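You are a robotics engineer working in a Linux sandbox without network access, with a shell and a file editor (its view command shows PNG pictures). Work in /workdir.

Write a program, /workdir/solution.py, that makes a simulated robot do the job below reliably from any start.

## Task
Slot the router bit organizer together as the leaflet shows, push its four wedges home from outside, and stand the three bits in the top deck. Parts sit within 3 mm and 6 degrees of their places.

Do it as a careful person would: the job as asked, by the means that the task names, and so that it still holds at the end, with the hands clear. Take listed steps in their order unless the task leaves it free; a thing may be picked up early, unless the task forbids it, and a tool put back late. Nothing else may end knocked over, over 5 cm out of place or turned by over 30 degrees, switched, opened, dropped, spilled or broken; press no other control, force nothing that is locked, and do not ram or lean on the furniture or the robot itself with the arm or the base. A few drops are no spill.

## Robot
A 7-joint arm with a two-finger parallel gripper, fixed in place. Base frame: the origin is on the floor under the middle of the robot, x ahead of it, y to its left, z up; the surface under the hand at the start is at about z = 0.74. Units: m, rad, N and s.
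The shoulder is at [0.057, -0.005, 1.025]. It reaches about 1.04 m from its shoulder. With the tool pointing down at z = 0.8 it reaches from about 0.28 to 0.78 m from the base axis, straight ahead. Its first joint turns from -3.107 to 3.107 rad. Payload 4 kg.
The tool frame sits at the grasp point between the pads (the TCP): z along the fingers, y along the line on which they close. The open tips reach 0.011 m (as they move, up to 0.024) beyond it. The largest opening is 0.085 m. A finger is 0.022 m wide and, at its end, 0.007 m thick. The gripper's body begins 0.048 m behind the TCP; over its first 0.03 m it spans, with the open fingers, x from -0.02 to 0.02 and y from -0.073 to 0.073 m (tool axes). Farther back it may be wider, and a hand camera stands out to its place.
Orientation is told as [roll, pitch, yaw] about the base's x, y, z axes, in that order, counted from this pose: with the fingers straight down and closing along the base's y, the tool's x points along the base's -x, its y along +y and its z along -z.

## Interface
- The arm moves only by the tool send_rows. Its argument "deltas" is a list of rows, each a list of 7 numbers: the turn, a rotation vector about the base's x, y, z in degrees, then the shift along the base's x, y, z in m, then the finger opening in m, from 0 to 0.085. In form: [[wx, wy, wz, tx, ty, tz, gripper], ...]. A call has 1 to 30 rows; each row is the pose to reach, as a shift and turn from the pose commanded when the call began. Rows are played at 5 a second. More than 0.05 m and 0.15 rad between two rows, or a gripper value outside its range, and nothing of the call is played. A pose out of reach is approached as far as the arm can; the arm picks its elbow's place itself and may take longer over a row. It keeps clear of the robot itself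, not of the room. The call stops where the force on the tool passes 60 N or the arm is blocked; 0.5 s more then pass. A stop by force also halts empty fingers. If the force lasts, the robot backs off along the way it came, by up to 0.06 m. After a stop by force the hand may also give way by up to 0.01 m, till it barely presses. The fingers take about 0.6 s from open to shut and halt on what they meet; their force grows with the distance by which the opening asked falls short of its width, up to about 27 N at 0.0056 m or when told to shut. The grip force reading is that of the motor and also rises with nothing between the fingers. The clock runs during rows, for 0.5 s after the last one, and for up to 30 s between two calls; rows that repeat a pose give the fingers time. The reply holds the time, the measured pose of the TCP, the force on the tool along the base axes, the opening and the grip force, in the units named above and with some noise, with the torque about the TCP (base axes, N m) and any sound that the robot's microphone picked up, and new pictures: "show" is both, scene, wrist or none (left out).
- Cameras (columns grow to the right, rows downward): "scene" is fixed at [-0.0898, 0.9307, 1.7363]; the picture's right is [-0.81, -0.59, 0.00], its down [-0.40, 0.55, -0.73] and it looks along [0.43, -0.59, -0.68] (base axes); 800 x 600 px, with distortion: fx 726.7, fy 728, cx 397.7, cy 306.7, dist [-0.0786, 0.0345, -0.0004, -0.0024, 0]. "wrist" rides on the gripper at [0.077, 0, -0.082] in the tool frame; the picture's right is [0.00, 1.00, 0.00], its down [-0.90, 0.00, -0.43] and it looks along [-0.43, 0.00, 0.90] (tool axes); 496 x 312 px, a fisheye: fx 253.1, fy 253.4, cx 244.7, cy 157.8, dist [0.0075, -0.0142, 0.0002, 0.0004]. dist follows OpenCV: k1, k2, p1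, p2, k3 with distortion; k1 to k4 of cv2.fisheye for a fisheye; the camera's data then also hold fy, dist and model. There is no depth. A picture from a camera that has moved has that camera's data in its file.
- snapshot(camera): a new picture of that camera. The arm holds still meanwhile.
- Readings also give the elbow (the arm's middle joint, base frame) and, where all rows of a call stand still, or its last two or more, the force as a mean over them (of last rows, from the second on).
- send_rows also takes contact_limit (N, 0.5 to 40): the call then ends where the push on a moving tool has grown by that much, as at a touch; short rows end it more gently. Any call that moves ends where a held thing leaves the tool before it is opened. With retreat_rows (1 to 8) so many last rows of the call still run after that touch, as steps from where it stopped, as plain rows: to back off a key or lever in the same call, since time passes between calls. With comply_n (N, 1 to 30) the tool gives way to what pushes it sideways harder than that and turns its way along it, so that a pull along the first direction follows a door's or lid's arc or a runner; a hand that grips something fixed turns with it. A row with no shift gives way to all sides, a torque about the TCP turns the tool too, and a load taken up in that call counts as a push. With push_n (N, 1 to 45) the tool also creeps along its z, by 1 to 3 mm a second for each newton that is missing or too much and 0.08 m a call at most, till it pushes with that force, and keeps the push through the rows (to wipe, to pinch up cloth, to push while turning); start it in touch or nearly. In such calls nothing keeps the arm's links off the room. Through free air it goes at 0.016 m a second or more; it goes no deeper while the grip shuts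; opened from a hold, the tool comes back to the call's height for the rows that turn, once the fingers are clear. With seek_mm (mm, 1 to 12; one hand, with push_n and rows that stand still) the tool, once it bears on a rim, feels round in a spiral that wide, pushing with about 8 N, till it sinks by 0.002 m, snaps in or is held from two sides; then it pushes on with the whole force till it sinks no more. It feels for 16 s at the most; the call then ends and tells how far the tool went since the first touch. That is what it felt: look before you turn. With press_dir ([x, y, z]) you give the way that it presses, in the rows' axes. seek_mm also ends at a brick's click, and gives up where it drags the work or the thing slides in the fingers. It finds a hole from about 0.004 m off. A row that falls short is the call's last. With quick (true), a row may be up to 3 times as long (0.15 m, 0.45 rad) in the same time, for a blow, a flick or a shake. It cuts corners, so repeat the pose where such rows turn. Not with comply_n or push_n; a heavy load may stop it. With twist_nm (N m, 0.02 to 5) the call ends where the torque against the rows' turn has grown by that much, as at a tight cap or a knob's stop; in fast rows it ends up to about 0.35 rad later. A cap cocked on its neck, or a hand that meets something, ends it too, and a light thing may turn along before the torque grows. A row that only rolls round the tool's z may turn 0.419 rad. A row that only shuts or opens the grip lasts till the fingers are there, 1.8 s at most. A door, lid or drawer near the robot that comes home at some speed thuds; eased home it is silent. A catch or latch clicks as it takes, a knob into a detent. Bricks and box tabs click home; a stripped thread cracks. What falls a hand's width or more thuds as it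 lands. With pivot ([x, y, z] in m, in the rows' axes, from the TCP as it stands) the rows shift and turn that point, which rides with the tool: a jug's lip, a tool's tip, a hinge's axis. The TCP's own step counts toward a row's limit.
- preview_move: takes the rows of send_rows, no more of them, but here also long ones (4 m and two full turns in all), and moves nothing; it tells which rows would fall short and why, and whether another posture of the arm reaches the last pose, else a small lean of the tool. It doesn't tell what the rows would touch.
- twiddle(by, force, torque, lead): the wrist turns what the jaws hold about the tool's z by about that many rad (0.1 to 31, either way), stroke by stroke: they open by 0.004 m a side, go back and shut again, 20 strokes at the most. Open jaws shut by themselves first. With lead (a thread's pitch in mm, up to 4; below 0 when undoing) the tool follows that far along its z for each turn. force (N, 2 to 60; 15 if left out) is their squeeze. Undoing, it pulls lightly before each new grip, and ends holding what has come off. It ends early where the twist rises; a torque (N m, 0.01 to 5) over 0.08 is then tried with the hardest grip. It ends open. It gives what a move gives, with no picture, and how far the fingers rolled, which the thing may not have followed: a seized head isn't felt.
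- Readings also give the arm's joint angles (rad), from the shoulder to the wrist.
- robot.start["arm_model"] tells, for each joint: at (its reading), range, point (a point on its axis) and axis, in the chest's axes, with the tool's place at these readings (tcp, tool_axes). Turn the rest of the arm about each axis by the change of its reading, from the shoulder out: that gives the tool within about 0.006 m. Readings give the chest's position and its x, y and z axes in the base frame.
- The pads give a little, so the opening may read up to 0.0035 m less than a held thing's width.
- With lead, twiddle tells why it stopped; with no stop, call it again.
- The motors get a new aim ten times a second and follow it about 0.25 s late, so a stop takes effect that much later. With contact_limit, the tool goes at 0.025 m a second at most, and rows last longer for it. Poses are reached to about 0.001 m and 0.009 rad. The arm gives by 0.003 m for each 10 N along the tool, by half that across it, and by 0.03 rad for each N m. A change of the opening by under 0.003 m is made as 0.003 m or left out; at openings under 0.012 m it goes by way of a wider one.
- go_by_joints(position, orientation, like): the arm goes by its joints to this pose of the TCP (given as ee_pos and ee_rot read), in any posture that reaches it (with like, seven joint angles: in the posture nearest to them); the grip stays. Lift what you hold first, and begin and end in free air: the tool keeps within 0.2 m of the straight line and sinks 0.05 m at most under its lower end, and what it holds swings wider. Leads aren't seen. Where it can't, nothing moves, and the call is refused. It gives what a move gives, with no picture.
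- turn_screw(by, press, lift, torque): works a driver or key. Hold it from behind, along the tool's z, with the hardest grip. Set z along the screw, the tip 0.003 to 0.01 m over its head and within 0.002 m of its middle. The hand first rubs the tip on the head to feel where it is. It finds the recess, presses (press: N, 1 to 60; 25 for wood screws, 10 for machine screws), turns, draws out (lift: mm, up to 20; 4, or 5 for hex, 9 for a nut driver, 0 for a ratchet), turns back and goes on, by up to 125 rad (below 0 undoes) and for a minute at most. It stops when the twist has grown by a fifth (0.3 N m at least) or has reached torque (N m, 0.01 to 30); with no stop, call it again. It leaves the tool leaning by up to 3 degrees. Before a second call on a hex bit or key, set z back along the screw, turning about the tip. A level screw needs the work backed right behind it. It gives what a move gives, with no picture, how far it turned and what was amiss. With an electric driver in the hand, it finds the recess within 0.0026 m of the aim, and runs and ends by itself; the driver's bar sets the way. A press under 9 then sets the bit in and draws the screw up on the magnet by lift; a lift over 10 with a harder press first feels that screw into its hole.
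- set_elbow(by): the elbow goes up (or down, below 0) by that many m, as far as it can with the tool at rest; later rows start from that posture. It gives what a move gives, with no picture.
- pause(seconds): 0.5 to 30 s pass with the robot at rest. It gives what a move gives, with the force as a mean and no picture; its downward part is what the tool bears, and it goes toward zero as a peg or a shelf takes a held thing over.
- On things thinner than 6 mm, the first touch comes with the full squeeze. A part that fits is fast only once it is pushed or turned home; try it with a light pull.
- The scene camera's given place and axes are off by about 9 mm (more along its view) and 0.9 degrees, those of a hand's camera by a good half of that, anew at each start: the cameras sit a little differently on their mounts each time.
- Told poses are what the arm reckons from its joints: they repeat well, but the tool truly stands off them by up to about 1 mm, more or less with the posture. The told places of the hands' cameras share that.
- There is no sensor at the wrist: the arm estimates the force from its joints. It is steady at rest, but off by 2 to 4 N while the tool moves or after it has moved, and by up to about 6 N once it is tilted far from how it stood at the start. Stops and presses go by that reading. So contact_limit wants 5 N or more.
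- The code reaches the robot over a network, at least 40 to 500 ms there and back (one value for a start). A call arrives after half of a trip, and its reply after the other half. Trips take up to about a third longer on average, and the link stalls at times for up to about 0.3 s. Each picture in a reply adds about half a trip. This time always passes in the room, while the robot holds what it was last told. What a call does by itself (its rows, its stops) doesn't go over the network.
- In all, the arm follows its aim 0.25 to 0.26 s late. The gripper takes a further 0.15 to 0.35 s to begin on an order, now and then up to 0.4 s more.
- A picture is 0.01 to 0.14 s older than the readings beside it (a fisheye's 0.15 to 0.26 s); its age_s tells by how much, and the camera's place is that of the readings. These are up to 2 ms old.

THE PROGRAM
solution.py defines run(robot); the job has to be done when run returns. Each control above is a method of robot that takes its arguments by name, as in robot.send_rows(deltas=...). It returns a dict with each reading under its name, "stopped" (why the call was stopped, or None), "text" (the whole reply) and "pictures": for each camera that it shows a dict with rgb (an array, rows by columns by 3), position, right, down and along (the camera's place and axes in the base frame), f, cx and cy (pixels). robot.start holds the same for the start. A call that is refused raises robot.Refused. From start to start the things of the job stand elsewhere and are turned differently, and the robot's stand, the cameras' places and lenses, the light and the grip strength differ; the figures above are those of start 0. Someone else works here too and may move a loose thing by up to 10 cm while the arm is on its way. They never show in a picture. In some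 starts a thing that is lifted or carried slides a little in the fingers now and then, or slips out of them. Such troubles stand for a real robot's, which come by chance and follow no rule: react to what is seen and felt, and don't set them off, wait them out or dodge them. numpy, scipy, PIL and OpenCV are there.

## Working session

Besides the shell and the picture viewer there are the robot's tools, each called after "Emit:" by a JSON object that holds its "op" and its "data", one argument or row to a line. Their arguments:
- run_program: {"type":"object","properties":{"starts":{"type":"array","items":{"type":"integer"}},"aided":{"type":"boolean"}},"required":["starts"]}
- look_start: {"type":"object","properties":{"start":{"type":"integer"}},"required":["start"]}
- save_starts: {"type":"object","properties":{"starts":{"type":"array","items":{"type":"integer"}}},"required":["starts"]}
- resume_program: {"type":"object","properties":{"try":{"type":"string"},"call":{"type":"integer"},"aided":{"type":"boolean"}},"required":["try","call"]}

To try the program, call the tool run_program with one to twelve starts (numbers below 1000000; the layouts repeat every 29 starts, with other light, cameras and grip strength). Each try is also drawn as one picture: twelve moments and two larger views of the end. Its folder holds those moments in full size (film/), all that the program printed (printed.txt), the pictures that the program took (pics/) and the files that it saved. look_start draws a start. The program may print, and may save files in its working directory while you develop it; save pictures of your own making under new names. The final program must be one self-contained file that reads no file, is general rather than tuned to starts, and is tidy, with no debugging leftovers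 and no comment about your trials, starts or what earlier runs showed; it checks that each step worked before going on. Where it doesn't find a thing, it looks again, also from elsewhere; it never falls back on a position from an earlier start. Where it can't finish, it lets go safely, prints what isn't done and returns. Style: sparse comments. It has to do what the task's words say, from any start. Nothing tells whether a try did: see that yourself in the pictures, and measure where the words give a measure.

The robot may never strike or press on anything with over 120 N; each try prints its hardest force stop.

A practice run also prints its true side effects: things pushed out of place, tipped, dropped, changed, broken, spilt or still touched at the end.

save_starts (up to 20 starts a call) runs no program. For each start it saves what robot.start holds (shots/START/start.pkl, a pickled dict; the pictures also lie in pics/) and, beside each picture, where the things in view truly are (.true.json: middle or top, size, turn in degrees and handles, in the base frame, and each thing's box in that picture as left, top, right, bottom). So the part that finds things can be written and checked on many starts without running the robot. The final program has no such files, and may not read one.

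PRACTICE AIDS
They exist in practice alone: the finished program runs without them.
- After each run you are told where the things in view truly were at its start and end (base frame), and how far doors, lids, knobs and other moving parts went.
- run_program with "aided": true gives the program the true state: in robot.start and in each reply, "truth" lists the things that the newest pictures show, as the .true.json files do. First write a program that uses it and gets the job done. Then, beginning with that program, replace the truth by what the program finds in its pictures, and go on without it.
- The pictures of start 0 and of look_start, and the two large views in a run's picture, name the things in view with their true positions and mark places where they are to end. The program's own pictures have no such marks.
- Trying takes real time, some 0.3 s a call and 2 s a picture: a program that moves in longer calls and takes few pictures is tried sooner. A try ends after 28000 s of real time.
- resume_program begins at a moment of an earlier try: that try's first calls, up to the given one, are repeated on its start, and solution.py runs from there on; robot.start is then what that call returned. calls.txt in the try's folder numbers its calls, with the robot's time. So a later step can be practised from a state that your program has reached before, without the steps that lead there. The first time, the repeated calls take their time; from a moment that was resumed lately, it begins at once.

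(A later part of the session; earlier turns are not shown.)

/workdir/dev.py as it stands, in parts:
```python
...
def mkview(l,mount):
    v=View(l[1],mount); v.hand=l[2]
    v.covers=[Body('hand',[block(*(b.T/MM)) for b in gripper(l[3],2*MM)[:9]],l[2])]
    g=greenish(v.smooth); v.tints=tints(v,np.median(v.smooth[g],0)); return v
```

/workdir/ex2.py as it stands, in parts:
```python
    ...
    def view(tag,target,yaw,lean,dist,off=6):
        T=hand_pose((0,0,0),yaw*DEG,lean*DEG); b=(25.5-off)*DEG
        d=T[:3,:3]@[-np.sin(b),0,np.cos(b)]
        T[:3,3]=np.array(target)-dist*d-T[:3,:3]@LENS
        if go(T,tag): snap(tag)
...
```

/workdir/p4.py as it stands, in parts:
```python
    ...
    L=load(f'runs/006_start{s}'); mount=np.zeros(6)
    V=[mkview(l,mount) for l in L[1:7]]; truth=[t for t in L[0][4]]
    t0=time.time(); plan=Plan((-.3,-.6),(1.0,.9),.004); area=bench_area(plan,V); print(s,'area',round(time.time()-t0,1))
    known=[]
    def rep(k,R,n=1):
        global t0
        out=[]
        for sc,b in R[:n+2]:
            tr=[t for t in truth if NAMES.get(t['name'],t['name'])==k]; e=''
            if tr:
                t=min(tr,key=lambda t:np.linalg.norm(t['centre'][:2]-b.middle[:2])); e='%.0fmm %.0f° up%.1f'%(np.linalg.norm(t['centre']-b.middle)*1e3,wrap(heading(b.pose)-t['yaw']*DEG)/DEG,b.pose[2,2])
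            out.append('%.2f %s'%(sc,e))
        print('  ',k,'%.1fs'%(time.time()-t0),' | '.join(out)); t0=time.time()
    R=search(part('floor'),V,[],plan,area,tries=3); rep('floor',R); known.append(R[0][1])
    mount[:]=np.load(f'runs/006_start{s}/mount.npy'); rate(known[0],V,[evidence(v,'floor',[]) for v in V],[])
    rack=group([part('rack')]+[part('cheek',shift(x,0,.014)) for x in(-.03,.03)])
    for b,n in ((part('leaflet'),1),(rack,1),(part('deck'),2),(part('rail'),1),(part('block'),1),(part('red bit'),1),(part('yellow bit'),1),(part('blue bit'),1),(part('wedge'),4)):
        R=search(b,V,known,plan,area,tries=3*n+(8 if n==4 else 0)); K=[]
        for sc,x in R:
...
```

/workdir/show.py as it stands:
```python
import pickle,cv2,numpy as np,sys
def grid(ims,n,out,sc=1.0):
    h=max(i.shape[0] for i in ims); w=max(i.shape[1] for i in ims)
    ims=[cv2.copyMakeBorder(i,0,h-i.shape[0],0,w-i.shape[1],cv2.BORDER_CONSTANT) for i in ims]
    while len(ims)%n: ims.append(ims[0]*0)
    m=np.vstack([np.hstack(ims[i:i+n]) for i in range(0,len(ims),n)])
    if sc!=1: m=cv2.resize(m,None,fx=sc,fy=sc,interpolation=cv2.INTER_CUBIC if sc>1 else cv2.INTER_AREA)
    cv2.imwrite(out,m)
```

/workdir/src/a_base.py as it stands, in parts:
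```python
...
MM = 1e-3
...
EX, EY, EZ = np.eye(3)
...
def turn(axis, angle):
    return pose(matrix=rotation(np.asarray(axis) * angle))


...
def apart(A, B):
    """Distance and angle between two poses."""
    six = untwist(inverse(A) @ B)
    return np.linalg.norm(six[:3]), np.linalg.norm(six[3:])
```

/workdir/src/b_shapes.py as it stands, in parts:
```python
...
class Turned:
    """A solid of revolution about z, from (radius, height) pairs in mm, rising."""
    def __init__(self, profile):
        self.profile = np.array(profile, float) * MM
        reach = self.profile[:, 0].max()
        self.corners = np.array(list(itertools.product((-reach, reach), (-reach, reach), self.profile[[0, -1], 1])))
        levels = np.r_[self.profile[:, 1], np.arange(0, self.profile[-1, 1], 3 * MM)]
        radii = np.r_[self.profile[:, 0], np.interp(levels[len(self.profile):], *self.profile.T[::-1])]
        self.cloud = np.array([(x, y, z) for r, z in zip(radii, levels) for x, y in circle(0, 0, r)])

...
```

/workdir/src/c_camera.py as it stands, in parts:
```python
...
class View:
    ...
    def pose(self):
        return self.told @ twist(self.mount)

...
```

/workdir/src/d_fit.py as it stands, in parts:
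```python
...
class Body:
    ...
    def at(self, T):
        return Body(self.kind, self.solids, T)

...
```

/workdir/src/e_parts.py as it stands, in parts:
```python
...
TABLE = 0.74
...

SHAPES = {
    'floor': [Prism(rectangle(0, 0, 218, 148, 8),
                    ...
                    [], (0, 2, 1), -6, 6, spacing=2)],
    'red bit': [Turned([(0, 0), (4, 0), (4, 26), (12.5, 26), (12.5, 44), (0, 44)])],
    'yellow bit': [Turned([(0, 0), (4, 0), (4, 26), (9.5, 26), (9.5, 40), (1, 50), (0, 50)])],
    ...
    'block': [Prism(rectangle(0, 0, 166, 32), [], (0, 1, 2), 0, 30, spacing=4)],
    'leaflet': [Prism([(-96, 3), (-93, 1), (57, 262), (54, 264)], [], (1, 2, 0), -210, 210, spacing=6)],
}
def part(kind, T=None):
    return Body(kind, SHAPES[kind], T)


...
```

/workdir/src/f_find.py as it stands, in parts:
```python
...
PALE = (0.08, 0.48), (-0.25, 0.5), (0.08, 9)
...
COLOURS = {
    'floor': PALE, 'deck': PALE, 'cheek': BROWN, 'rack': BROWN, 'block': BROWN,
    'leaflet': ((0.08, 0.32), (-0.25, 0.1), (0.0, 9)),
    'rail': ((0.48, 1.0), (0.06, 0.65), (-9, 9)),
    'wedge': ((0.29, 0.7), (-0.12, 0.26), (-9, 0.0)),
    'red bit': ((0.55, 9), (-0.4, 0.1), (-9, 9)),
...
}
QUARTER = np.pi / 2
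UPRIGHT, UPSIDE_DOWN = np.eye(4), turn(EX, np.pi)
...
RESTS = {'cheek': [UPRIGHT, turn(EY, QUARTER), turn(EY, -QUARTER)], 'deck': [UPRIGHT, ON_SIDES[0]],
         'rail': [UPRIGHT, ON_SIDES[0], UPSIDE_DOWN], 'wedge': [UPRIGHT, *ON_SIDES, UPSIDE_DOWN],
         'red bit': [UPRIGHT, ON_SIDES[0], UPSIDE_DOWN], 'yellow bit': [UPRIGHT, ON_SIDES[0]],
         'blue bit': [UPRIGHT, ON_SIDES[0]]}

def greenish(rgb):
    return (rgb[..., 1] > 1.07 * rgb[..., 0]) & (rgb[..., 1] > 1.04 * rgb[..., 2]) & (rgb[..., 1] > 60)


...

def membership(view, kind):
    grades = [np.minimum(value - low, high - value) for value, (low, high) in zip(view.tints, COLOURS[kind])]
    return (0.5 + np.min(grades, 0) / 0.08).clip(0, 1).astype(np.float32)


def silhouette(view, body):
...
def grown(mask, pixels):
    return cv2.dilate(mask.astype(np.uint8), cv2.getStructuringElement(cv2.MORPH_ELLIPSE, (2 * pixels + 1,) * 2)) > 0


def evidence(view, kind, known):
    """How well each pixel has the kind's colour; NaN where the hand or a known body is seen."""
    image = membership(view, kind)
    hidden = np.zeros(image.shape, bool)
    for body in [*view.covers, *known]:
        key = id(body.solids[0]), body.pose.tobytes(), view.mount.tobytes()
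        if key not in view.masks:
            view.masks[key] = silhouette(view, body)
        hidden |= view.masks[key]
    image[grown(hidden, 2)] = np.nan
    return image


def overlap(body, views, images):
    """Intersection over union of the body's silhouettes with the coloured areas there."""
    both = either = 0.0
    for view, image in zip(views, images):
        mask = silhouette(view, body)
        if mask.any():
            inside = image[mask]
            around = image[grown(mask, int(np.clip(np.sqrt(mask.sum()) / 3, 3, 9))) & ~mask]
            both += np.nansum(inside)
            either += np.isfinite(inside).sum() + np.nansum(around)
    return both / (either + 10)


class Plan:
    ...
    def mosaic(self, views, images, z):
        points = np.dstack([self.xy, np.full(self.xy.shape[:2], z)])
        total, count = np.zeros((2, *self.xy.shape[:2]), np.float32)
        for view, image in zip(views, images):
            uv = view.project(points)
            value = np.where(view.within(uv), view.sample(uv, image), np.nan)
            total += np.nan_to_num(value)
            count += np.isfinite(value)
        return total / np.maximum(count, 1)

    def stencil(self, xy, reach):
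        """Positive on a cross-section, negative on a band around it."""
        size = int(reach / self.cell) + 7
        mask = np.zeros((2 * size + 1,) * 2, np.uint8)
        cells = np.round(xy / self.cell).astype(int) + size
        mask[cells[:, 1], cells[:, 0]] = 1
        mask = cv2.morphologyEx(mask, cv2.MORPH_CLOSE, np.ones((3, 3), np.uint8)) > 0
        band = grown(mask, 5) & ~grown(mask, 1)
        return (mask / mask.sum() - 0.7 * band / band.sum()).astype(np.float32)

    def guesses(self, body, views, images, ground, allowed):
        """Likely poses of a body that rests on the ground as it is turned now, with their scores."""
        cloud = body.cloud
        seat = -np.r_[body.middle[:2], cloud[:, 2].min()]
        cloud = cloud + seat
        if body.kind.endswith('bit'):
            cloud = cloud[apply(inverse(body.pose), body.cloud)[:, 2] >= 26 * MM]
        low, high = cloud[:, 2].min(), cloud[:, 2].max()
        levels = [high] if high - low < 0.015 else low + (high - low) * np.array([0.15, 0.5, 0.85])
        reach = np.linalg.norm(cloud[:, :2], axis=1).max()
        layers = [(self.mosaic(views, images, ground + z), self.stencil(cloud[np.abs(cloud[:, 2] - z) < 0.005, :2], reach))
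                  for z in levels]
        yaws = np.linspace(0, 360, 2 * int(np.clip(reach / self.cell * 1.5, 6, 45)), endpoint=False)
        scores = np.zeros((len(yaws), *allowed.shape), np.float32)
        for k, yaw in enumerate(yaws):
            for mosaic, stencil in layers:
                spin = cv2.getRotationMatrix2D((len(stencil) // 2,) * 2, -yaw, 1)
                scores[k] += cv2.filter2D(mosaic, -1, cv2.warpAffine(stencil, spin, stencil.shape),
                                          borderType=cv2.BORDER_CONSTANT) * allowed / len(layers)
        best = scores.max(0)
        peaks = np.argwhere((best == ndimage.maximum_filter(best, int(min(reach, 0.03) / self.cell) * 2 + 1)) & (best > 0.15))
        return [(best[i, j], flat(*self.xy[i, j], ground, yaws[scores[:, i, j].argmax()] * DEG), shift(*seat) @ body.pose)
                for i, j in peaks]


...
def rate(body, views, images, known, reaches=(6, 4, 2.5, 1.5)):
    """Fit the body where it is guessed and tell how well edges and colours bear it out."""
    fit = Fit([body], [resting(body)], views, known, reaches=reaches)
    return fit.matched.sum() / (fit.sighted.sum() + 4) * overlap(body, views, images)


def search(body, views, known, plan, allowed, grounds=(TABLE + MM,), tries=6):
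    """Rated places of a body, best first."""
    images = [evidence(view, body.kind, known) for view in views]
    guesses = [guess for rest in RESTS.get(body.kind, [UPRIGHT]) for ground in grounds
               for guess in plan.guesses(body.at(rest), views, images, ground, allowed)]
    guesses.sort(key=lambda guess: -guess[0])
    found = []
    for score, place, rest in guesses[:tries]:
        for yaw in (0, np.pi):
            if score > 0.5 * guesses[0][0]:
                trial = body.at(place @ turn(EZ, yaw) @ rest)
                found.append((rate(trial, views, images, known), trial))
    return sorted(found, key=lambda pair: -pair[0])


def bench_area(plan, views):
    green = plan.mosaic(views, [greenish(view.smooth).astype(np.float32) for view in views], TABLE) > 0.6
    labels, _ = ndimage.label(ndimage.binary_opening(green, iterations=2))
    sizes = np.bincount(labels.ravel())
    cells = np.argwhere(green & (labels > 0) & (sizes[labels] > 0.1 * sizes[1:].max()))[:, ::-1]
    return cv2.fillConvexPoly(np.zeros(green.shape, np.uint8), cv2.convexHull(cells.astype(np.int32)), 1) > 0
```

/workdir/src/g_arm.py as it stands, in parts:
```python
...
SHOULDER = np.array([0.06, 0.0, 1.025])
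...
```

View /workdir/v/a.jpg

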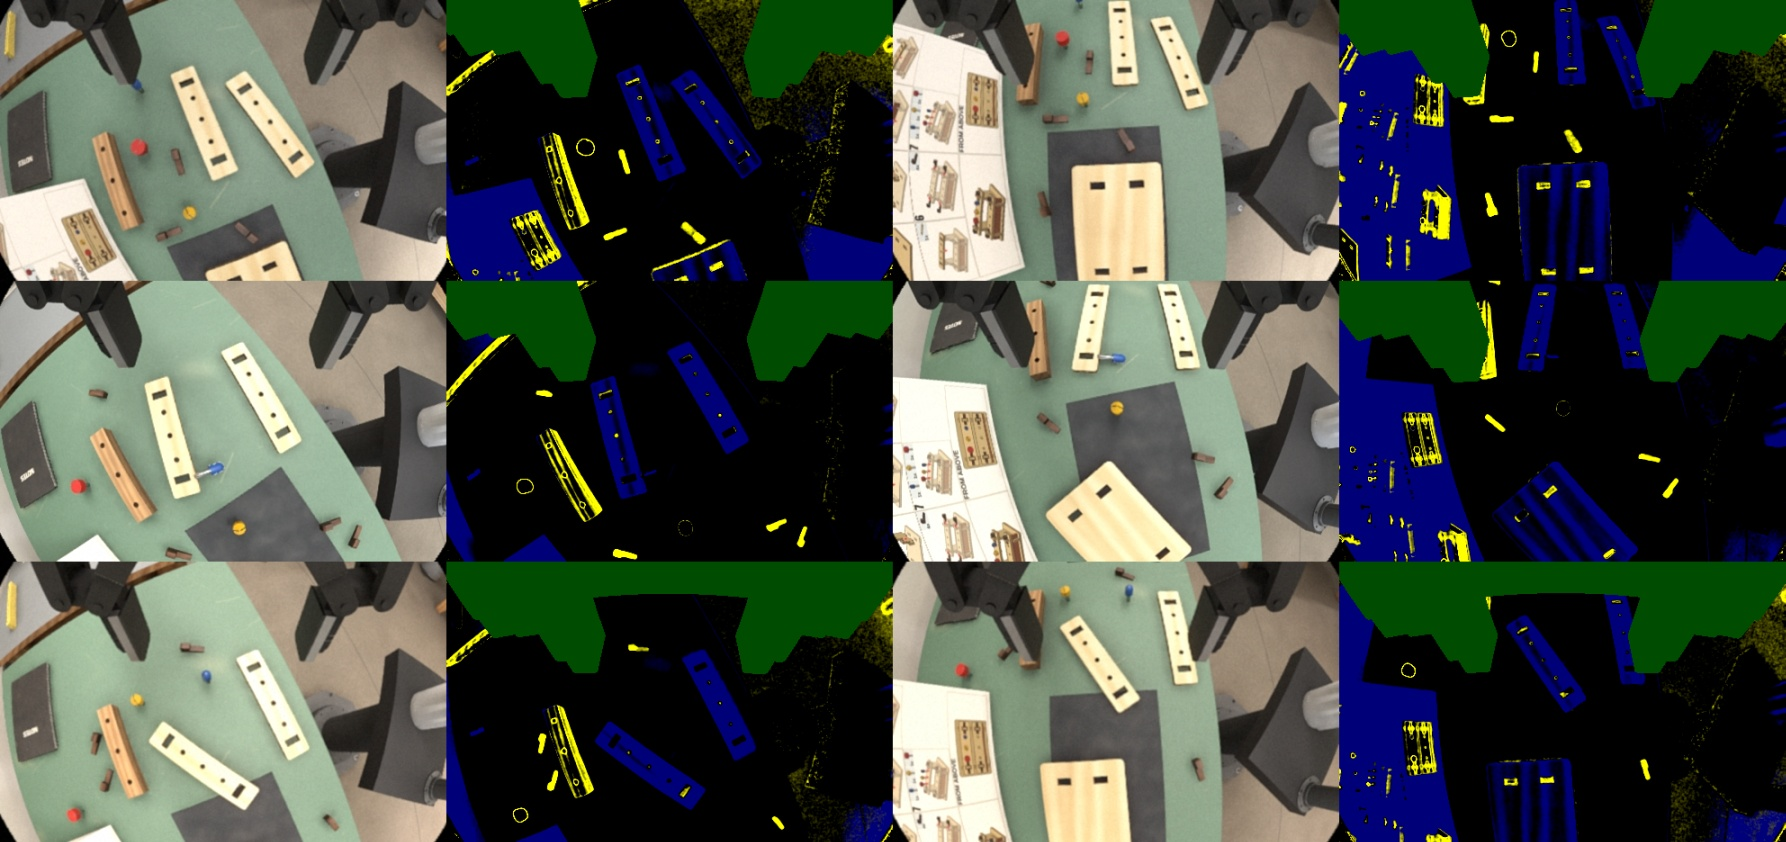

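```bash
cd /workdir && python - <<'EOF'
s=open('src/e_parts.py').read()
a=s.index("    'red bit'"); b=s.index("    'rack'")
s=s[:a]+"""    'red bit': [SHANK, Turned([(0, 26), (12.5, 26), (12.5, 44), (0, 44)])],
    'yellow bit': [SHANK, Turned([(0, 26), (9.5, 26), (9.5, 40), (0.5, 50), (0, 50)])],
    'blue bit': [SHANK, Turned([(0, 26), (8, 26), (8, 44), (7.4, 47), (5.7, 49.7), (3, 51.4), (0, 52)])],
"""+s[b:]
s=s.replace("SHAPES = {","SHANK = Turned([(0, 0), (4, 0), (4, 26), (0, 26)])\nSHAPES = {")
open('src/e_parts.py','w').write(s)
s=open('src/b_shapes.py').read()
s=s.replace("np.arange(0, self.profile[-1, 1], 3 * MM)","np.arange(*self.profile[[0, -1], 1], 3 * MM)")
open('src/b_shapes.py','w').write(s)
s=open('src/f_find.py').read()
s=s.replace("""            view.masks[key] = silhouette(view, body)
""","""            view.masks[key] = ndimage.binary_fill_holes(silhouette(view, body))
""")
s=s.replace("""def overlap(body, views, images):
""","""def painted(body):
    \"\"\"The portion that has the kind's colour.\"\"\"
    return Body(body.kind, body.solids[1:], body.pose) if body.kind in BITS else body


def overlap(body, views, images):
""").replace("mask = silhouette(view, body)\n        if mask.any():","mask = silhouette(view, painted(body))\n        if mask.any():")
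s=s.replace("return total / np.maximum(count, 1)","return total / (count + 0.2)")
a=s.index("        cloud = body.cloud\n"); b=s.index("        low, high = cloud")
s=s[:a]+"""        cloud = painted(body).cloud
        if body.kind == 'leaflet':
            cloud = cloud[cloud[:, 2] < 0.1] * [1, 1, 0]
        seat = -np.r_[(cloud.min(0) + cloud.max(0))[:2] / 2, body.cloud[:, 2].min()]
        cloud = cloud + seat
"""+s[b:]
a=s.index("def search("); b=s.index("def bench_area")
s=s[:a]+'''def search(body, views, known, plan, allowed, spots=2, grounds=(TABLE + MM,)):
    """The body's best rated pose at each of the likeliest spots, best first."""
    images = [evidence(view, body.kind, known) for view in views]
    guesses = [guess for rest in RESTS.get(body.kind, [UPRIGHT]) for ground in grounds
               for guess in plan.guesses(body.at(rest), views, images, ground, allowed)]
    guesses.sort(key=lambda guess: -guess[0])
    found = []
    while guesses and len(found) < spots:
        top, centre, _ = guesses[0]
        here = [np.linalg.norm((place - centre)[:2, 3]) < 0.022 for _, place, _ in guesses]
        trials = [body.at(place @ turn(EZ, yaw) @ rest) for score, place, rest in itertools.compress(guesses, here)
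                  if score > 0.55 * top for yaw in headings(body.at(rest))]
        found.append(best_of(trials, views, images, known))
        guesses = [guess for guess, near in zip(guesses, here) if not near]
    return sorted(found, key=lambda pair: -pair[0])


def headings(body):
    """The turns that a coloured patch doesn't tell apart."""
    upright = abs(body.pose[2, 2]) > 0.9
    if body.kind in BITS:
        return [0] if upright else np.arange(8) * np.pi / 4
    return [0] if body.kind in ('floor', 'deck', 'block') else [0, np.pi]


def best_of(trials, views, images, known):
    return max(((rate(trial, views, images, known), trial) for trial in trials), key=lambda pair: pair[0])


'''+s[b:]
s=s.replace("QUARTER = np.pi / 2","BITS = ['red bit', 'yellow bit', 'blue bit']\nQUARTER = np.pi / 2")
open('src/f_find.py','w').write(s)
s=open('p4.py').read()
s=s.replace("tries=3)","spots=2)").replace("tries=3*n+(8 if n==4 else 0)","spots=n+1+(n==4)").replace("truth=[t for t in L[0][4]]","truth=L[0][4]+L[7][4]")
open('p4.py','w').write(s)
EOF
python p4.py 1 15 25
```

```text
1 area 0.1
   floor 2.3s 0.76 9mm 180° up1.0 | 0.19 488mm -98° up1.0
   leaflet 2.3s 0.35  | 0.12 
   rack 3.2s 0.74  | 0.02 
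   deck 3.8s 0.80 1mm -0° up1.0 | 0.79 1mm -0° up1.0 | 0.25 500mm 10° up1.0
   rail 5.8s 0.90 1mm -180° up1.0 | 0.05 249mm 138° up-1.0
   block 1.8s 0.81  | 0.13 
   red bit 2.3s 0.78 1mm -49° up1.0
   yellow bit 1.8s 0.73 2mm 53° up1.0
   blue bit 1.7s 0.74 2mm -29° up1.0
   wedge 3.5s 0.66 0mm -0° up1.0 | 0.63 1mm -0° up1.0 | 0.59 1mm -0° up1.0 | 0.58 1mm 1° up1.0 | 0.26 409mm 28° up0.0 | 0.19 744mm -75° up-1.0
15 area 0.1
   floor 2.3s 0.81 11mm 0° up1.0 | 0.33 236mm -20° up1.0
   leaflet 1.9s 0.22 178mm -89° up1.0 | 0.21 154mm -89° up1.0
   rack 3.3s 0.73  | 0.06 
   deck 4.1s 0.79 2mm 180° up1.0 | 0.79 2mm 180° up1.0 | 0.16 421mm -12° up1.0
   rail 5.7s 0.81 2mm -0° up1.0 | 0.10 287mm 85° up1.0
   block 1.9s 0.90  | 0.24 
   red bit 2.0s 0.83 3mm 77° up1.0
   yellow bit 1.1s 0.68 3mm -174° up1.0
   blue bit 1.7s 0.48 5mm 176° up-0.0
   wedge 3.5s 0.62 3mm 0° up1.0 | 0.57 2mm -0° up1.0 | 0.31 238mm -52° up-1.0 | 0.17 211mm 176° up-1.0 | 0.17 675mm -171° up1.0
25 area 0.1
   floor 2.4s 0.72 8mm 0° up1.0 | 0.30 509mm -3° up1.0
   leaflet 2.0s 0.38  | 0.13 
   rack 3.2s 0.73  | 0.08 
   deck 4.1s 0.87 1mm 180° up1.0 | 0.77 1mm -0° up1.0 | 0.24 420mm 3° up0.0
   rail 5.8s 0.86 1mm -1° up1.0 | 0.15 1058mm -150° up1.0
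   block 1.9s 0.85  | 0.09 
   red bit 2.3s 0.72 1mm -163° up-1.0
   yellow bit 1.8s 0.70 2mm 177° up1.0 | 0.03 297mm 172° up1.0
   blue bit 1.0s 0.74 2mm -108° up1.0
   wedge 3.3s 0.74 1mm -0° up1.0 | 0.63 1mm 0° up1.0 | 0.42 228mm -172° up-1.0 | 0.35 172mm -99° up0.0 | 0.28 191mm 54° up-0.0 | 0.21 768mm -155° up1.0
```

```bash
cd /workdir && python - <<'EOF'
from show import *
grid([cv2.imread('v/s15.jpg'),cv2.imread('v/s25.jpg')],1,'v/a.jpg')
EOF
```

```text
(no output)
```

View /workdir/v/a.jpg

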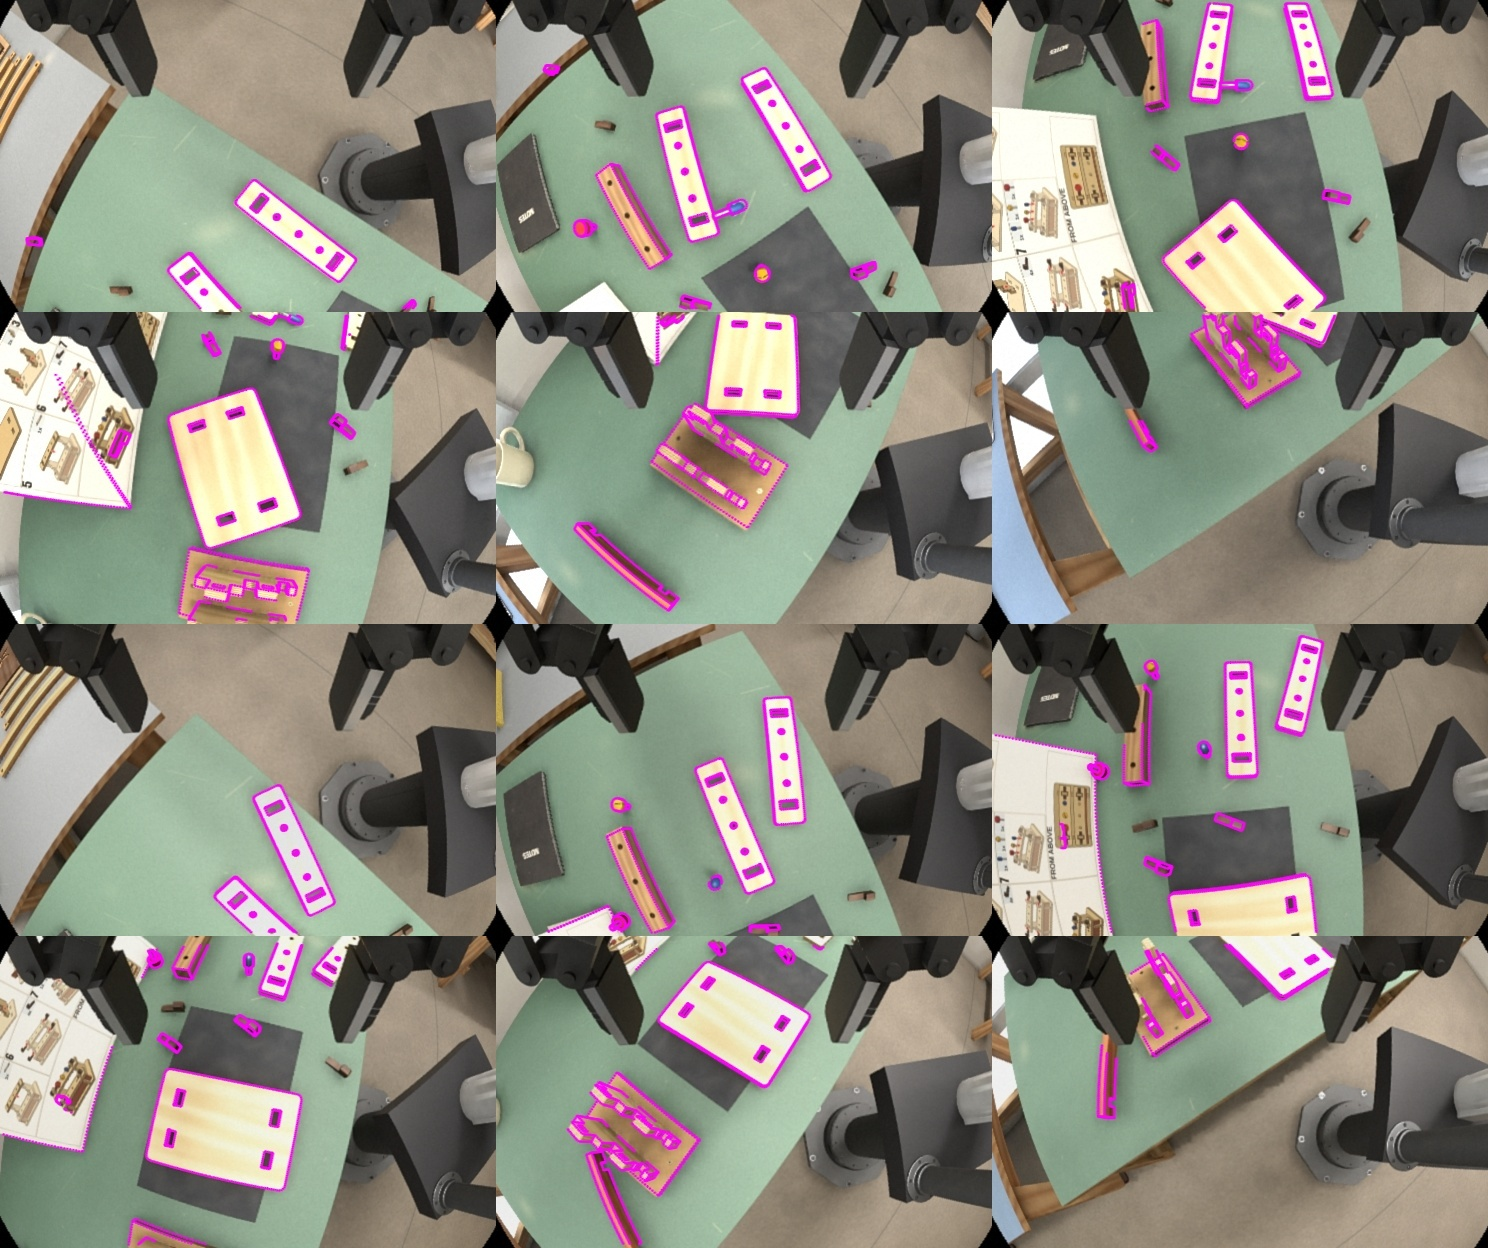

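```bash
cd /workdir && python - <<'EOF'
s=open('src/e_parts.py').read()
s=s.replace("[(-96, 3), (-93, 1), (57, 262), (54, 264)], [], (1, 2, 0), -210, 210, spacing=6","[(-96, 2), (54, 2), (54, 264)], [], (1, 2, 0), -210, 210, spacing=8")
open('src/e_parts.py','w').write(s)
s=open('src/f_find.py').read()
s=s.replace("((0.08, 0.32), (-0.25, 0.1), (0.0, 9))","((0.08, 0.6), (-0.25, 0.6), (-0.6, 9))")
s=s.replace("cloud = cloud[cloud[:, 2] < 0.1] * [1, 1, 0]","cloud = cloud[cloud[:, 1] < -0.04] * [1, 1, 0]")
s=s.replace("cv2.MORPH_CLOSE, np.ones((3, 3), np.uint8)","cv2.MORPH_CLOSE, np.ones((4 * size // 60 + 3,) * 2, np.uint8)")
open('src/f_find.py','w').write(s)
s=open('p4.py').read()
s=s.replace("(part('leaflet'),1),(rack,1),(part('deck'),2),(part('rail'),1),(part('block'),1),","(rack,1),(part('deck'),2),(part('rail'),1),(part('block'),1),(part('leaflet'),1),")
s=s.replace("L[0][4]+L[7][4]","L[0][4]+L[7][4]+[t for l in L[1:7] for t in l[4]]").replace("print('  ',k,'%.1fs'%(time.time()-t0),' | '.join(out))","print('  ',k[:3],' | '.join(out),end='\\n' if k in('deck','leaflet','blue bit','wedge') else ';')").replace("R[:n+2]","R[:n+1]").replace("'%.0fmm %.0f° up%.1f'","'%.0f %.0f° %.0f'")
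open('p4.py','w').write(s)
EOF
(OMP_NUM_THREADS=1 python p4.py 1 2 3 4 6 8 > o1.txt &  OMP_NUM_THREADS=1 python p4.py 13 15 17 20 25 26 > o2.txt; wait); cat o1.txt o2.txt
```

```text
1 area 0.1
   flo 0.76 9 180° 1 | 0.19 488 -98° 1;   rac 0.74  | 0.13 ;   dec 0.80 1 -0° 1 | 0.79 1 -0° 1 | 0.16 348 81° 0
   rai 0.90 1 -180° 1 | 0.05 249 138° -1;   blo 0.81  | 0.34 ;   lea 0.74 21 -1° 1 | 0.35 167 -94° 1
   red 0.78 1 -49° 1;   yel 0.73 2 53° 1;   blu 0.74 2 -29° 1
   wed 0.66 0 -0° 1 | 0.63 1 -0° 1 | 0.59 1 -0° 1 | 0.58 1 1° 1 | 0.26 409 28° 0
2 area 0.1
   flo 0.69 6 1° 1 | 0.17 530 8° 1;   rac 0.76  | 0.07 ;   dec 0.83 0 0° 1 | 0.73 1 -180° 1 | 0.24 400 75° 0
   rai 0.63 2 1° 1 | 0.09 330 -11° 1;   blo 0.86  | 0.21 ;   lea 0.93 22 0° 1 | 0.30 284 4° 1
   red 0.69 3 -14° 1;   yel 0.61 4 -7° 1;   blu 0.75 2 18° 1
   wed 0.74 1 -0° 1 | 0.65 1 1° 1 | 0.57 1 -2° 1 | 0.44 1 1° 1 | 0.20 761 -55° 0
3 area 0.1
   flo 0.76 5 -180° 1 | 0.25 445 162° 1;   rac 0.72  | 0.08 ;   dec 0.81 0 -0° 1 | 0.75 1 180° 1 | 0.22 390 -94° 0
   rai 0.92 0 -180° 1 | 0.09 284 -58° -1;   blo 0.82  | 0.27 ;   lea 0.91 19 0° 1 | 0.10 899 177° 1
   red 0.69 0 -24° 1;   yel 0.77 2 69° 1;   blu 0.83 3 92° 1
   wed 0.74 1 0° 1 | 0.64 1 -0° 1 | 0.36 3 6° 0 | 0.31 856 162° -1 | 0.23 821 26° -1
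4 area 0.1
   flo 0.76 3 179° 1 | 0.31 332 -39° 1;   rac 0.73  | 0.08 ;   dec 0.83 1 -180° 1 | 0.71 1 -0° 1 | 0.32 435 92° 0
   rai 0.86 2 179° 1 | 0.09 262 -39° -1;   blo 0.80  | 0.09 ;   lea 0.93 18 -0° 1 | 0.34 162 90° 1
   red 0.76 1 -64° 1;   yel 0.59 3 170° 1;   blu 0.79 1 -157° 1
   wed 0.65 1 -1° 1 | 0.58 2 -0° 1 | 0.56 1 0° 1 | 0.56 2 0° 1 | 0.17 786 73° 1
6 area 0.1
   flo 0.83 7 -180° 1 | 0.31 376 50° 1;   rac 0.73  | 0.07 ;   dec 0.82 1 -180° 1 | 0.73 1 -179° 1 | 0.24 471 92° 1
   rai 0.61 1 0° 1 | 0.13 313 49° -1;   blo 0.88  | 0.14 ;   lea 0.92 20 0° 1 | 0.52 202 82° 1
   red 0.78 1 -152° 1;   yel 0.68 2 -83° 1 | 0.01 453 -73° 1;   blu 0.83 2 137° 1
   wed 0.72 1 -1° 1 | 0.70 1 -1° 1 | 0.67 1 -1° 1 | 0.41 1 1° 1 | 0.21 624 -47° 1
8 area 0.1
   flo 0.70 5 -179° 1 | 0.30 295 163° 1;   rac 0.68  | 0.09 ;   dec 0.25 328 154° 0 | 0.23 358 -26° 1 | 0.18 662 -106° 1
   rai 0.70 1 0° 1 | 0.04 844 174° -1;   blo 0.85  | 0.24 ;   lea 0.49 44 -0° 1 | 0.40 142 90° 1
   red 0.78 3 92° 1;   yel 0.74 3 -74° 1;   blu 0.84 2 40° 1
   wed 0.70 2 1° 1 | 0.63 2 -1° 1 | 0.62 2 -1° 1 | 0.47 7 -0° 1 | 0.04 205 -125° 0
13 area 0.1
   flo 0.69 10 0° 1 | 0.26 416 166° 1;   rac 0.78  | 0.06 ;   dec 0.89 1 0° 1 | 0.77 1 180° 1 | 0.23 459 147° -0
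   rai 0.68 0 0° 1 | 0.06 368 -121° 1;   blo 0.79  | 0.03 ;   lea 0.87 14 0° 1 | 0.23 699 32° 1
   red 0.73 1 -109° 1;   yel 0.71 3 140° 1 | 0.04 425 152° 1;   blu 0.87 1 -40° 1
   wed 0.73 1 -0° 1 | 0.66 1 -2° 1 | 0.61 1 -0° 1 | 0.22 743 -132° -1 | 0.18 788 131° -1
15 area 0.1
   flo 0.81 11 0° 1 | 0.33 236 -20° 1;   rac 0.73  | 0.06 ;   dec 0.79 2 180° 1 | 0.79 2 180° 1 | 0.30 567 116° 0
   rai 0.81 2 -0° 1 | 0.10 287 -94° 1;   blo 0.90  | 0.30 ;   lea 0.93 22 -1° 1 | 0.28 156 -89° 1
   red 0.83 3 77° 1;   yel 0.68 3 -174° 1;   blu 0.48 5 176° -0
   wed 0.62 3 0° 1 | 0.57 2 -0° 1 | 0.47 3 1° 1 | 0.17 211 176° -1 | 0.17 675 -171° 1
17 area 0.1
   flo 0.76 5 180° 1 | 0.16 457 -99° 1;   rac 0.73  | 0.07 ;   dec 0.85 1 -0° 1 | 0.76 2 -180° 1 | 0.32 630 105° -0
   rai 0.83 1 180° 1 | 0.09 216 4° 0;   blo 0.80  | 0.18 ;   lea 0.89 20 0° 1 | 0.32 129 79° 1
   red 0.77 2 -29° 1;   yel 0.67 3 57° 1;   blu 0.74 1 -52° 1
   wed 0.69 2 1° 1 | 0.59 0 1° 1 | 0.52 1 0° 1 | 0.45 2 -1° 1 | 0.12 419 159° -1
20 area 0.1
   flo 0.78 6 0° 1 | 0.13 441 95° 1;   rac 0.67  | 0.09 ;   dec 0.80 1 0° 1 | 0.74 1 0° 1 | 0.37 557 -103° -0
   rai 0.73 1 -0° 1 | 0.09 320 -157° -1;   blo 0.82  | 0.24 ;   lea 0.90 20 0° 1 | 0.19 93 -117° 1
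   red 0.78 1 154° 1;   yel 0.40 3 -109° 1;   blu 0.70 2 -42° 1
   wed 0.53 1 -1° 1 | 0.53 0 1° 1 | 0.53 1 -0° 1 | 0.30 660 140° -1 | 0.20 6 1° 0
25 area 0.1
   flo 0.72 8 0° 1 | 0.30 509 -3° 1;   rac 0.73  | 0.08 ;   dec 0.87 1 180° 1 | 0.77 1 -0° 1 | 0.20 572 106° 1
   rai 0.86 1 -1° 1 | 0.15 1058 -150° 1;   blo 0.86  | 0.09 ;   lea 0.86 20 -0° 1 | 0.33 141 89° 1
   red 0.72 1 -163° -1;   yel 0.70 2 177° 1 | 0.03 297 172° 1;   blu 0.74 2 -108° 1
   wed 0.74 1 -0° 1 | 0.63 1 0° 1 | 0.57 1 -1° 1 | 0.49 1 1° 1 | 0.21 768 -155° 1
26 area 0.1
   flo 0.73 6 180° 1 | 0.24 276 81° 1;   rac 0.69  | 0.06 ;   dec 0.86 1 179° 1 | 0.69 1 179° 1 | 0.12 371 164° 1
   rai 0.65 2 -180° 1 | 0.09 531 -15° -1;   blo 0.84  | 0.12 ;   lea 0.84 18 0° 1 | 0.27 174 101° 1
   red 0.63 0 -163° 1;   yel 0.57 2 -93° 1 | 0.01 410 170° 1;   blu 0.79 2 -141° 1
   wed 0.54 1 -1° 1 | 0.54 1 -0° 1 | 0.53 2 -1° 1 | 0.44 1 -1° 1 | 0.17 675 36° -1
```

```bash
cd /workdir && python - <<'EOF'
from show import *
ims=[]
for s in (3,8,13,15,20):
    im=cv2.imread(f'v/s{s}.jpg'); ims.append(im[:312])
grid(ims,1,'v/a.jpg',.95)
EOF
```

```text
(no output)
```

View /workdir/v/a.jpg

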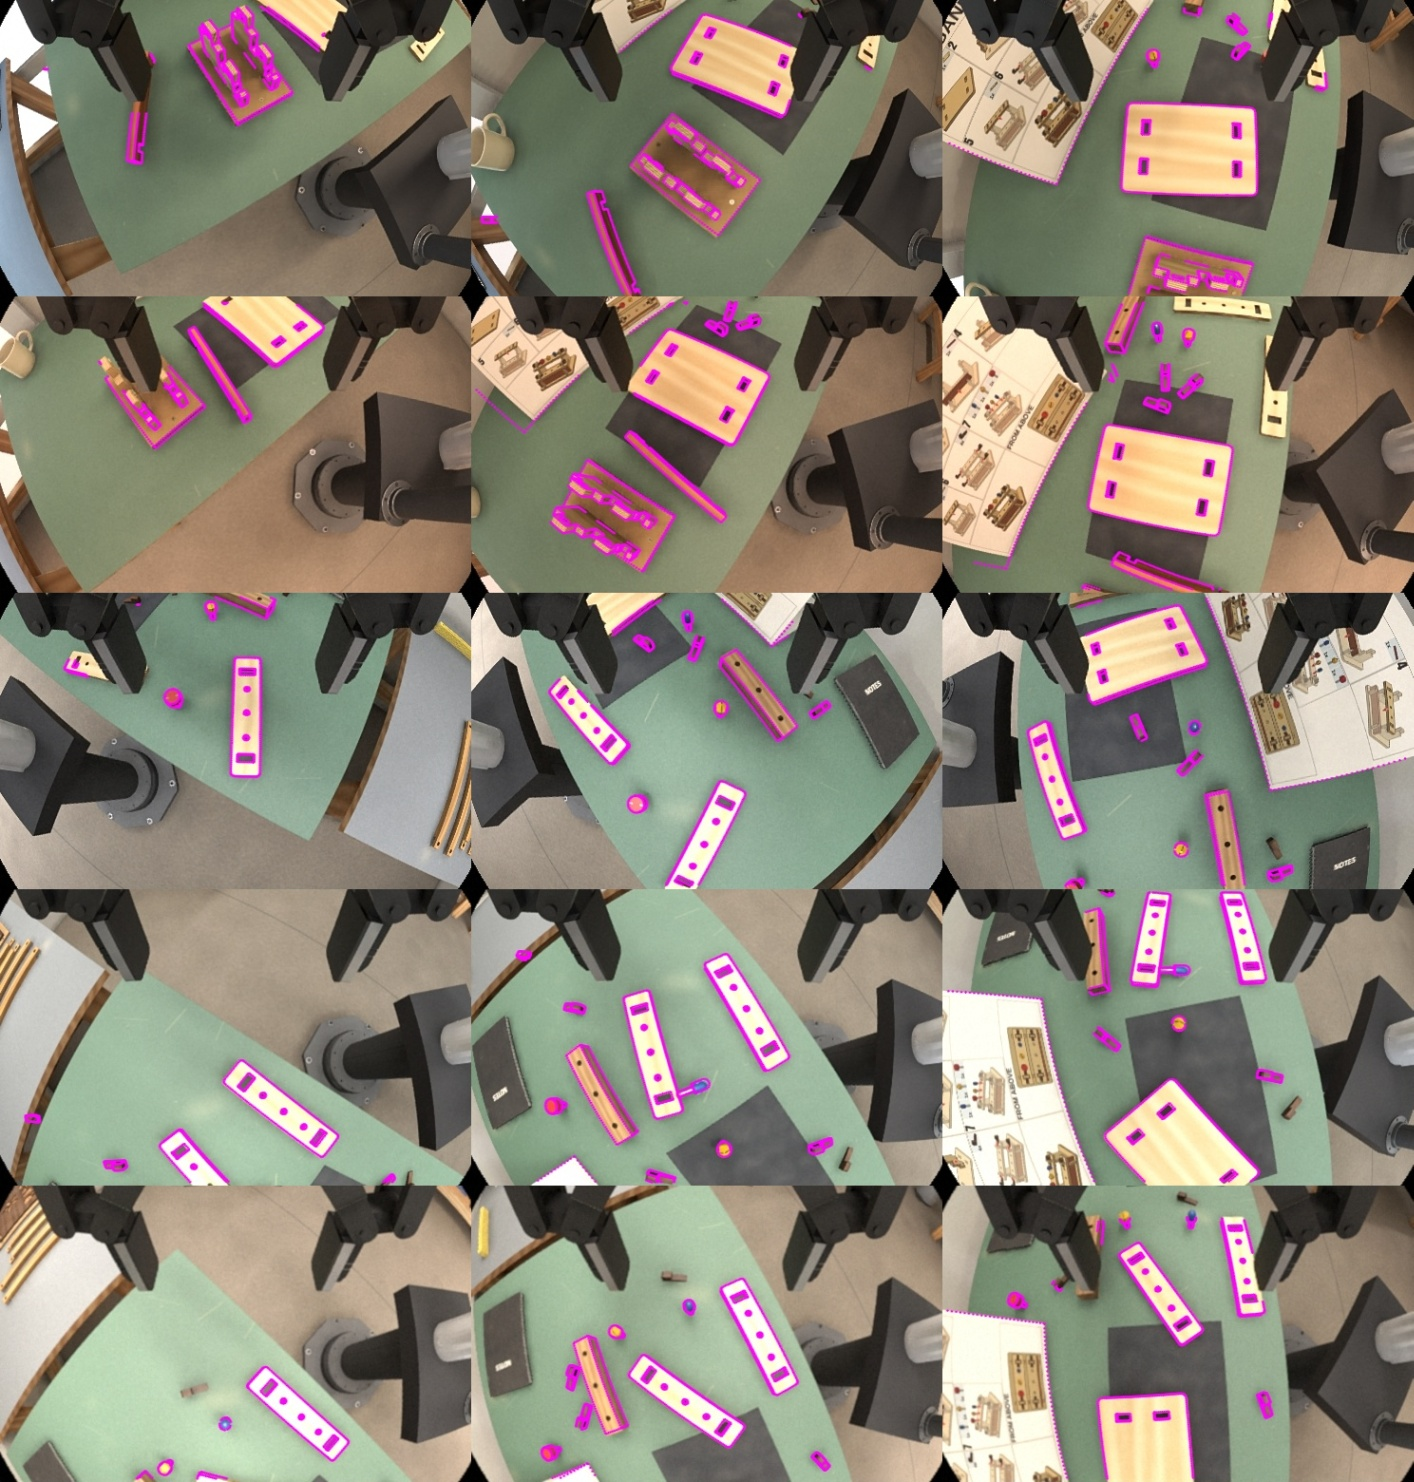

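```bash
cd /workdir && python - <<'EOF'
s=open('src/f_find.py').read()
a=s.index("def greenish"); b=s.index("def membership")
s=s[:a]+'''def bench_colour(view):
    """The colour of the green bench top in this picture, if enough of it shows."""
    red, green, blue = np.moveaxis(view.smooth, -1, 0)
    likely = (green > red) & (green > blue) & (green * green > 1.14 * red * blue) & (green > 50)
    return np.median(view.smooth[likely], 0) if likely.mean() > 0.04 else None


def tints(view, bench):
    red, green, blue = np.moveaxis(np.log((view.smooth + 4) / (bench + 4)), -1, 0)
    return red - green, green - blue, green


'''+s[b:]
s=s.replace("    'floor': PALE,","    'bench': ((-0.15, 0.09), (-0.1, 0.1), (-0.8, 9)),\n    'floor': PALE,")
s=s.replace("[greenish(view.smooth).astype(np.float32) for view in views], TABLE) > 0.6","[membership(view, 'bench') for view in views], TABLE) > 0.5")
s=s.replace("((0.29, 0.7), (-0.12, 0.26), (-9, 0.0))","((0.22, 0.7), (-0.07, 0.28), (-9, 0.1))")
s=s.replace("        band = grown(mask, 5) & ~grown(mask, 1)\n","        band = grown(mask, 4) & ~grown(mask, 1)\n")
s=s.replace("""        seat = -np.r_[(cloud.min(0) + cloud.max(0))[:2] / 2, body.cloud[:, 2].min()]
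        cloud = cloud + seat
""","""        seat = -np.r_[(cloud.min(0) + cloud.max(0))[:2] / 2, body.cloud[:, 2].min()]
        cloud = cloud + seat
        cloud[:, :2] *= 1 - self.cell / 2 / cloud.max(0)[:2]
""")
s=s.replace("size = int(reach / self.cell) + 7","size = int(reach / self.cell) + 6")
open('src/f_find.py','w').write(s)
s=open('dev.py').read()
s=s.replace("g=greenish(v.smooth); v.tints=tints(v,np.median(v.smooth[g],0)); return v","g=bench_colour(v); v.tints=tints(v,g if g is not None else np.array([130,155,130])); return v")
open('dev.py','w').write(s)
s=open('p4.py').read()
s=s.replace("area=bench_area(plan,V);","area=ndimage.binary_erosion(bench_area(plan,V),iterations=3)&(np.linalg.norm(plan.xy-SHOULDER[:2],axis=-1)<.92);").replace("n+1+(n==4)","n+1+3*(n==4)")
open('p4.py','w').write(s)
EOF
(OMP_NUM_THREADS=1 python p4.py 1 2 3 4 6 8 > o1.txt &  OMP_NUM_THREADS=1 python p4.py 13 15 17 20 25 26 > o2.txt; wait); cat o1.txt o2.txt | grep -v red | sed 's/ 1 |/|/g; s/°//g'
```

```text
1 area 0.1
   flo 0.76 9 180| 0.21 492 82 1;   rac 0.74  | 0.13 ;   dec 0.80 1 -0| 0.79 1 180| 0.16 349 -99 -0
   rai 0.89 1 -180| 0.07 253 -48 -1;   blo 0.81  | 0.21 ;   lea 0.77 18 1| 0.35 167 -94 1
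   wed 0.70 1 -0| 0.70 1 1| 0.69 1 -0| 0.51 0 -0| 0.20 397 -87 -1
2 area 0.1
   flo 0.69 6 -179| 0.23 345 174 1;   rac 0.76  | 0.07 ;   dec 0.83 0 -180| 0.74 1 -180| 0.21 398 75 0
   rai 0.64 1 0| 0.06 559 11 -1;   blo 0.86  | 0.19 ;   lea 0.93 22 0| 0.52 186 83 1
   wed 0.75 1 1| 0.71 1 -0| 0.63 1 -2| 0.57 1 1| 0.32 434 -178 1
3 area 0.1
   flo 0.77 5 0| 0.19 447 -11 1;   rac 0.72  | 0.07 ;   dec 0.82 0 180| 0.76 1 180| 0.22 389 -94 0
   rai 0.92 0 -0| 0.06 277 122 1;   blo 0.82  | 0.34 ;   lea 0.91 19 0| 0.37 180 91 1
   wed 0.76 1 -1| 0.74 1 0| 0.68 1 0| 0.59 1 -1| 0.27 819 120 1
4 area 0.1
   flo 0.76 3 -1| 0.32 332 -39 1;   rac 0.73  | 0.08 ;   dec 0.83 1 -180| 0.71 1 -0| 0.32 436 92 0
   rai 0.86 2 -1| 0.08 273 139 -1;   blo 0.80  | 0.09 ;   lea 0.93 18 -0| 0.34 162 90 1
   wed 0.69 2 -1| 0.66 1 0| 0.65 1 -1| 0.63 2 0| 0.28 777 160 -1
6 area 0.1
   flo 0.82 7 -180| 0.30 376 -130 1;   rac 0.73  | 0.07 ;   dec 0.82 1 -180| 0.73 1 -179| 0.26 468 93 0
   rai 0.61 1 0| 0.11 306 49 -1;   blo 0.88  | 0.15 ;   lea 0.91 20 0| 0.47 202 83 1
   wed 0.75 1 -1| 0.71 1 -1| 0.69 1 -0| 0.59 1 1| 0.11 745 146 -1
8 area 0.1
   flo 0.70 5 -179| 0.18 385 140 1;   rac 0.74  | 0.09 ;   dec 0.67 1 -0| 0.60 1 -179| 0.27 328 -26 -0
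   rai 0.69 1 0| 0.06 478 -89 1;   blo 0.86  | 0.23 ;   lea 0.79 20 -0| 0.03 809 167 1
   wed 0.75 2 1| 0.69 2 -1| 0.68 2 1| 0.64 2 -0| 0.19 805 -86 -1
13 area 0.1
   flo 0.69 10 0| 0.27 422 -14 1;   rac 0.78  | 0.06 ;   dec 0.89 1 0| 0.77 1 180| 0.23 459 147 -0
   rai 0.68 1 0| 0.06 421 59 1;   blo 0.78  | 0.24 ;   lea 0.87 14 0| 0.19 156 82 1
   wed 0.75 1 -1| 0.71 1 -0| 0.65 2 -0| 0.61 1 -0| 0.21 655 103 -1
15 area 0.1
   flo 0.81 11 -180| 0.33 236 -20 1;   rac 0.72  | 0.07 ;   dec 0.80 2 180| 0.79 2 180| 0.30 572 -65 -0
   rai 0.81 2 180| 0.08 280 -94 -1;   blo 0.89  | 0.12 ;   lea 0.93 22 -1| 0.32 165 -89 1
   wed 0.72 3 -0| 0.67 2 -0| 0.64 2 0| 0.56 3 1| 0.31 328 137 -1
17 area 0.1
   flo 0.76 6 -0| 0.12 390 -175 1;   rac 0.73  | 0.09 ;   dec 0.85 1 -0| 0.76 2 0| 0.30 628 105 -0
   rai 0.83 1 180| 0.15 24 -0 -0;   blo 0.81  | 0.12 ;   lea 0.89 20 0| 0.18 127 -44 1
   wed 0.69 0 1| 0.65 1 0| 0.57 2 1| 0.56 2 -1| 0.16 412 -26 -1
20 area 0.1
   flo 0.78 6 0| 0.16 239 9 1;   rac 0.67  | 0.07 ;   dec 0.80 1 -180| 0.74 1 0| 0.15 333 -115 -0
   rai 0.72 1 180 1;   blo 0.82  | 0.16 ;   lea 0.91 20 0| 0.10 329 -6 1
   wed 0.66 0 1| 0.62 1 -1| 0.60 1 0| 0.60 1 -0| 0.09 676 179 -1
25 area 0.1
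   flo 0.72 8 -180| 0.31 353 -180 1;   rac 0.74  | 0.08 ;   dec 0.87 1 -0| 0.77 1 180| 0.23 578 106 1
   rai 0.86 1 -1| 0.05 1046 42 1;   blo 0.85  | 0.10 ;   lea 0.85 20 -0| 0.29 115 -82 1
   wed 0.73 1 -0| 0.69 1 -1| 0.69 1 0| 0.66 1 1| 0.23 768 -159 1
26 area 0.1
   flo 0.73 6 180| 0.24 275 81 1;   rac 0.69  | 0.06 ;   dec 0.86 1 -1| 0.67 1 -1| 0.21 602 77 0
   rai 0.65 2 0| 0.09 533 -15 -1;   blo 0.83  | 0.14 ;   lea 0.84 18 0| 0.29 160 99 1
   wed 0.66 1 -0| 0.65 1 -1| 0.60 2 -1| 0.56 1 -1| 0.28 676 58 -1
```

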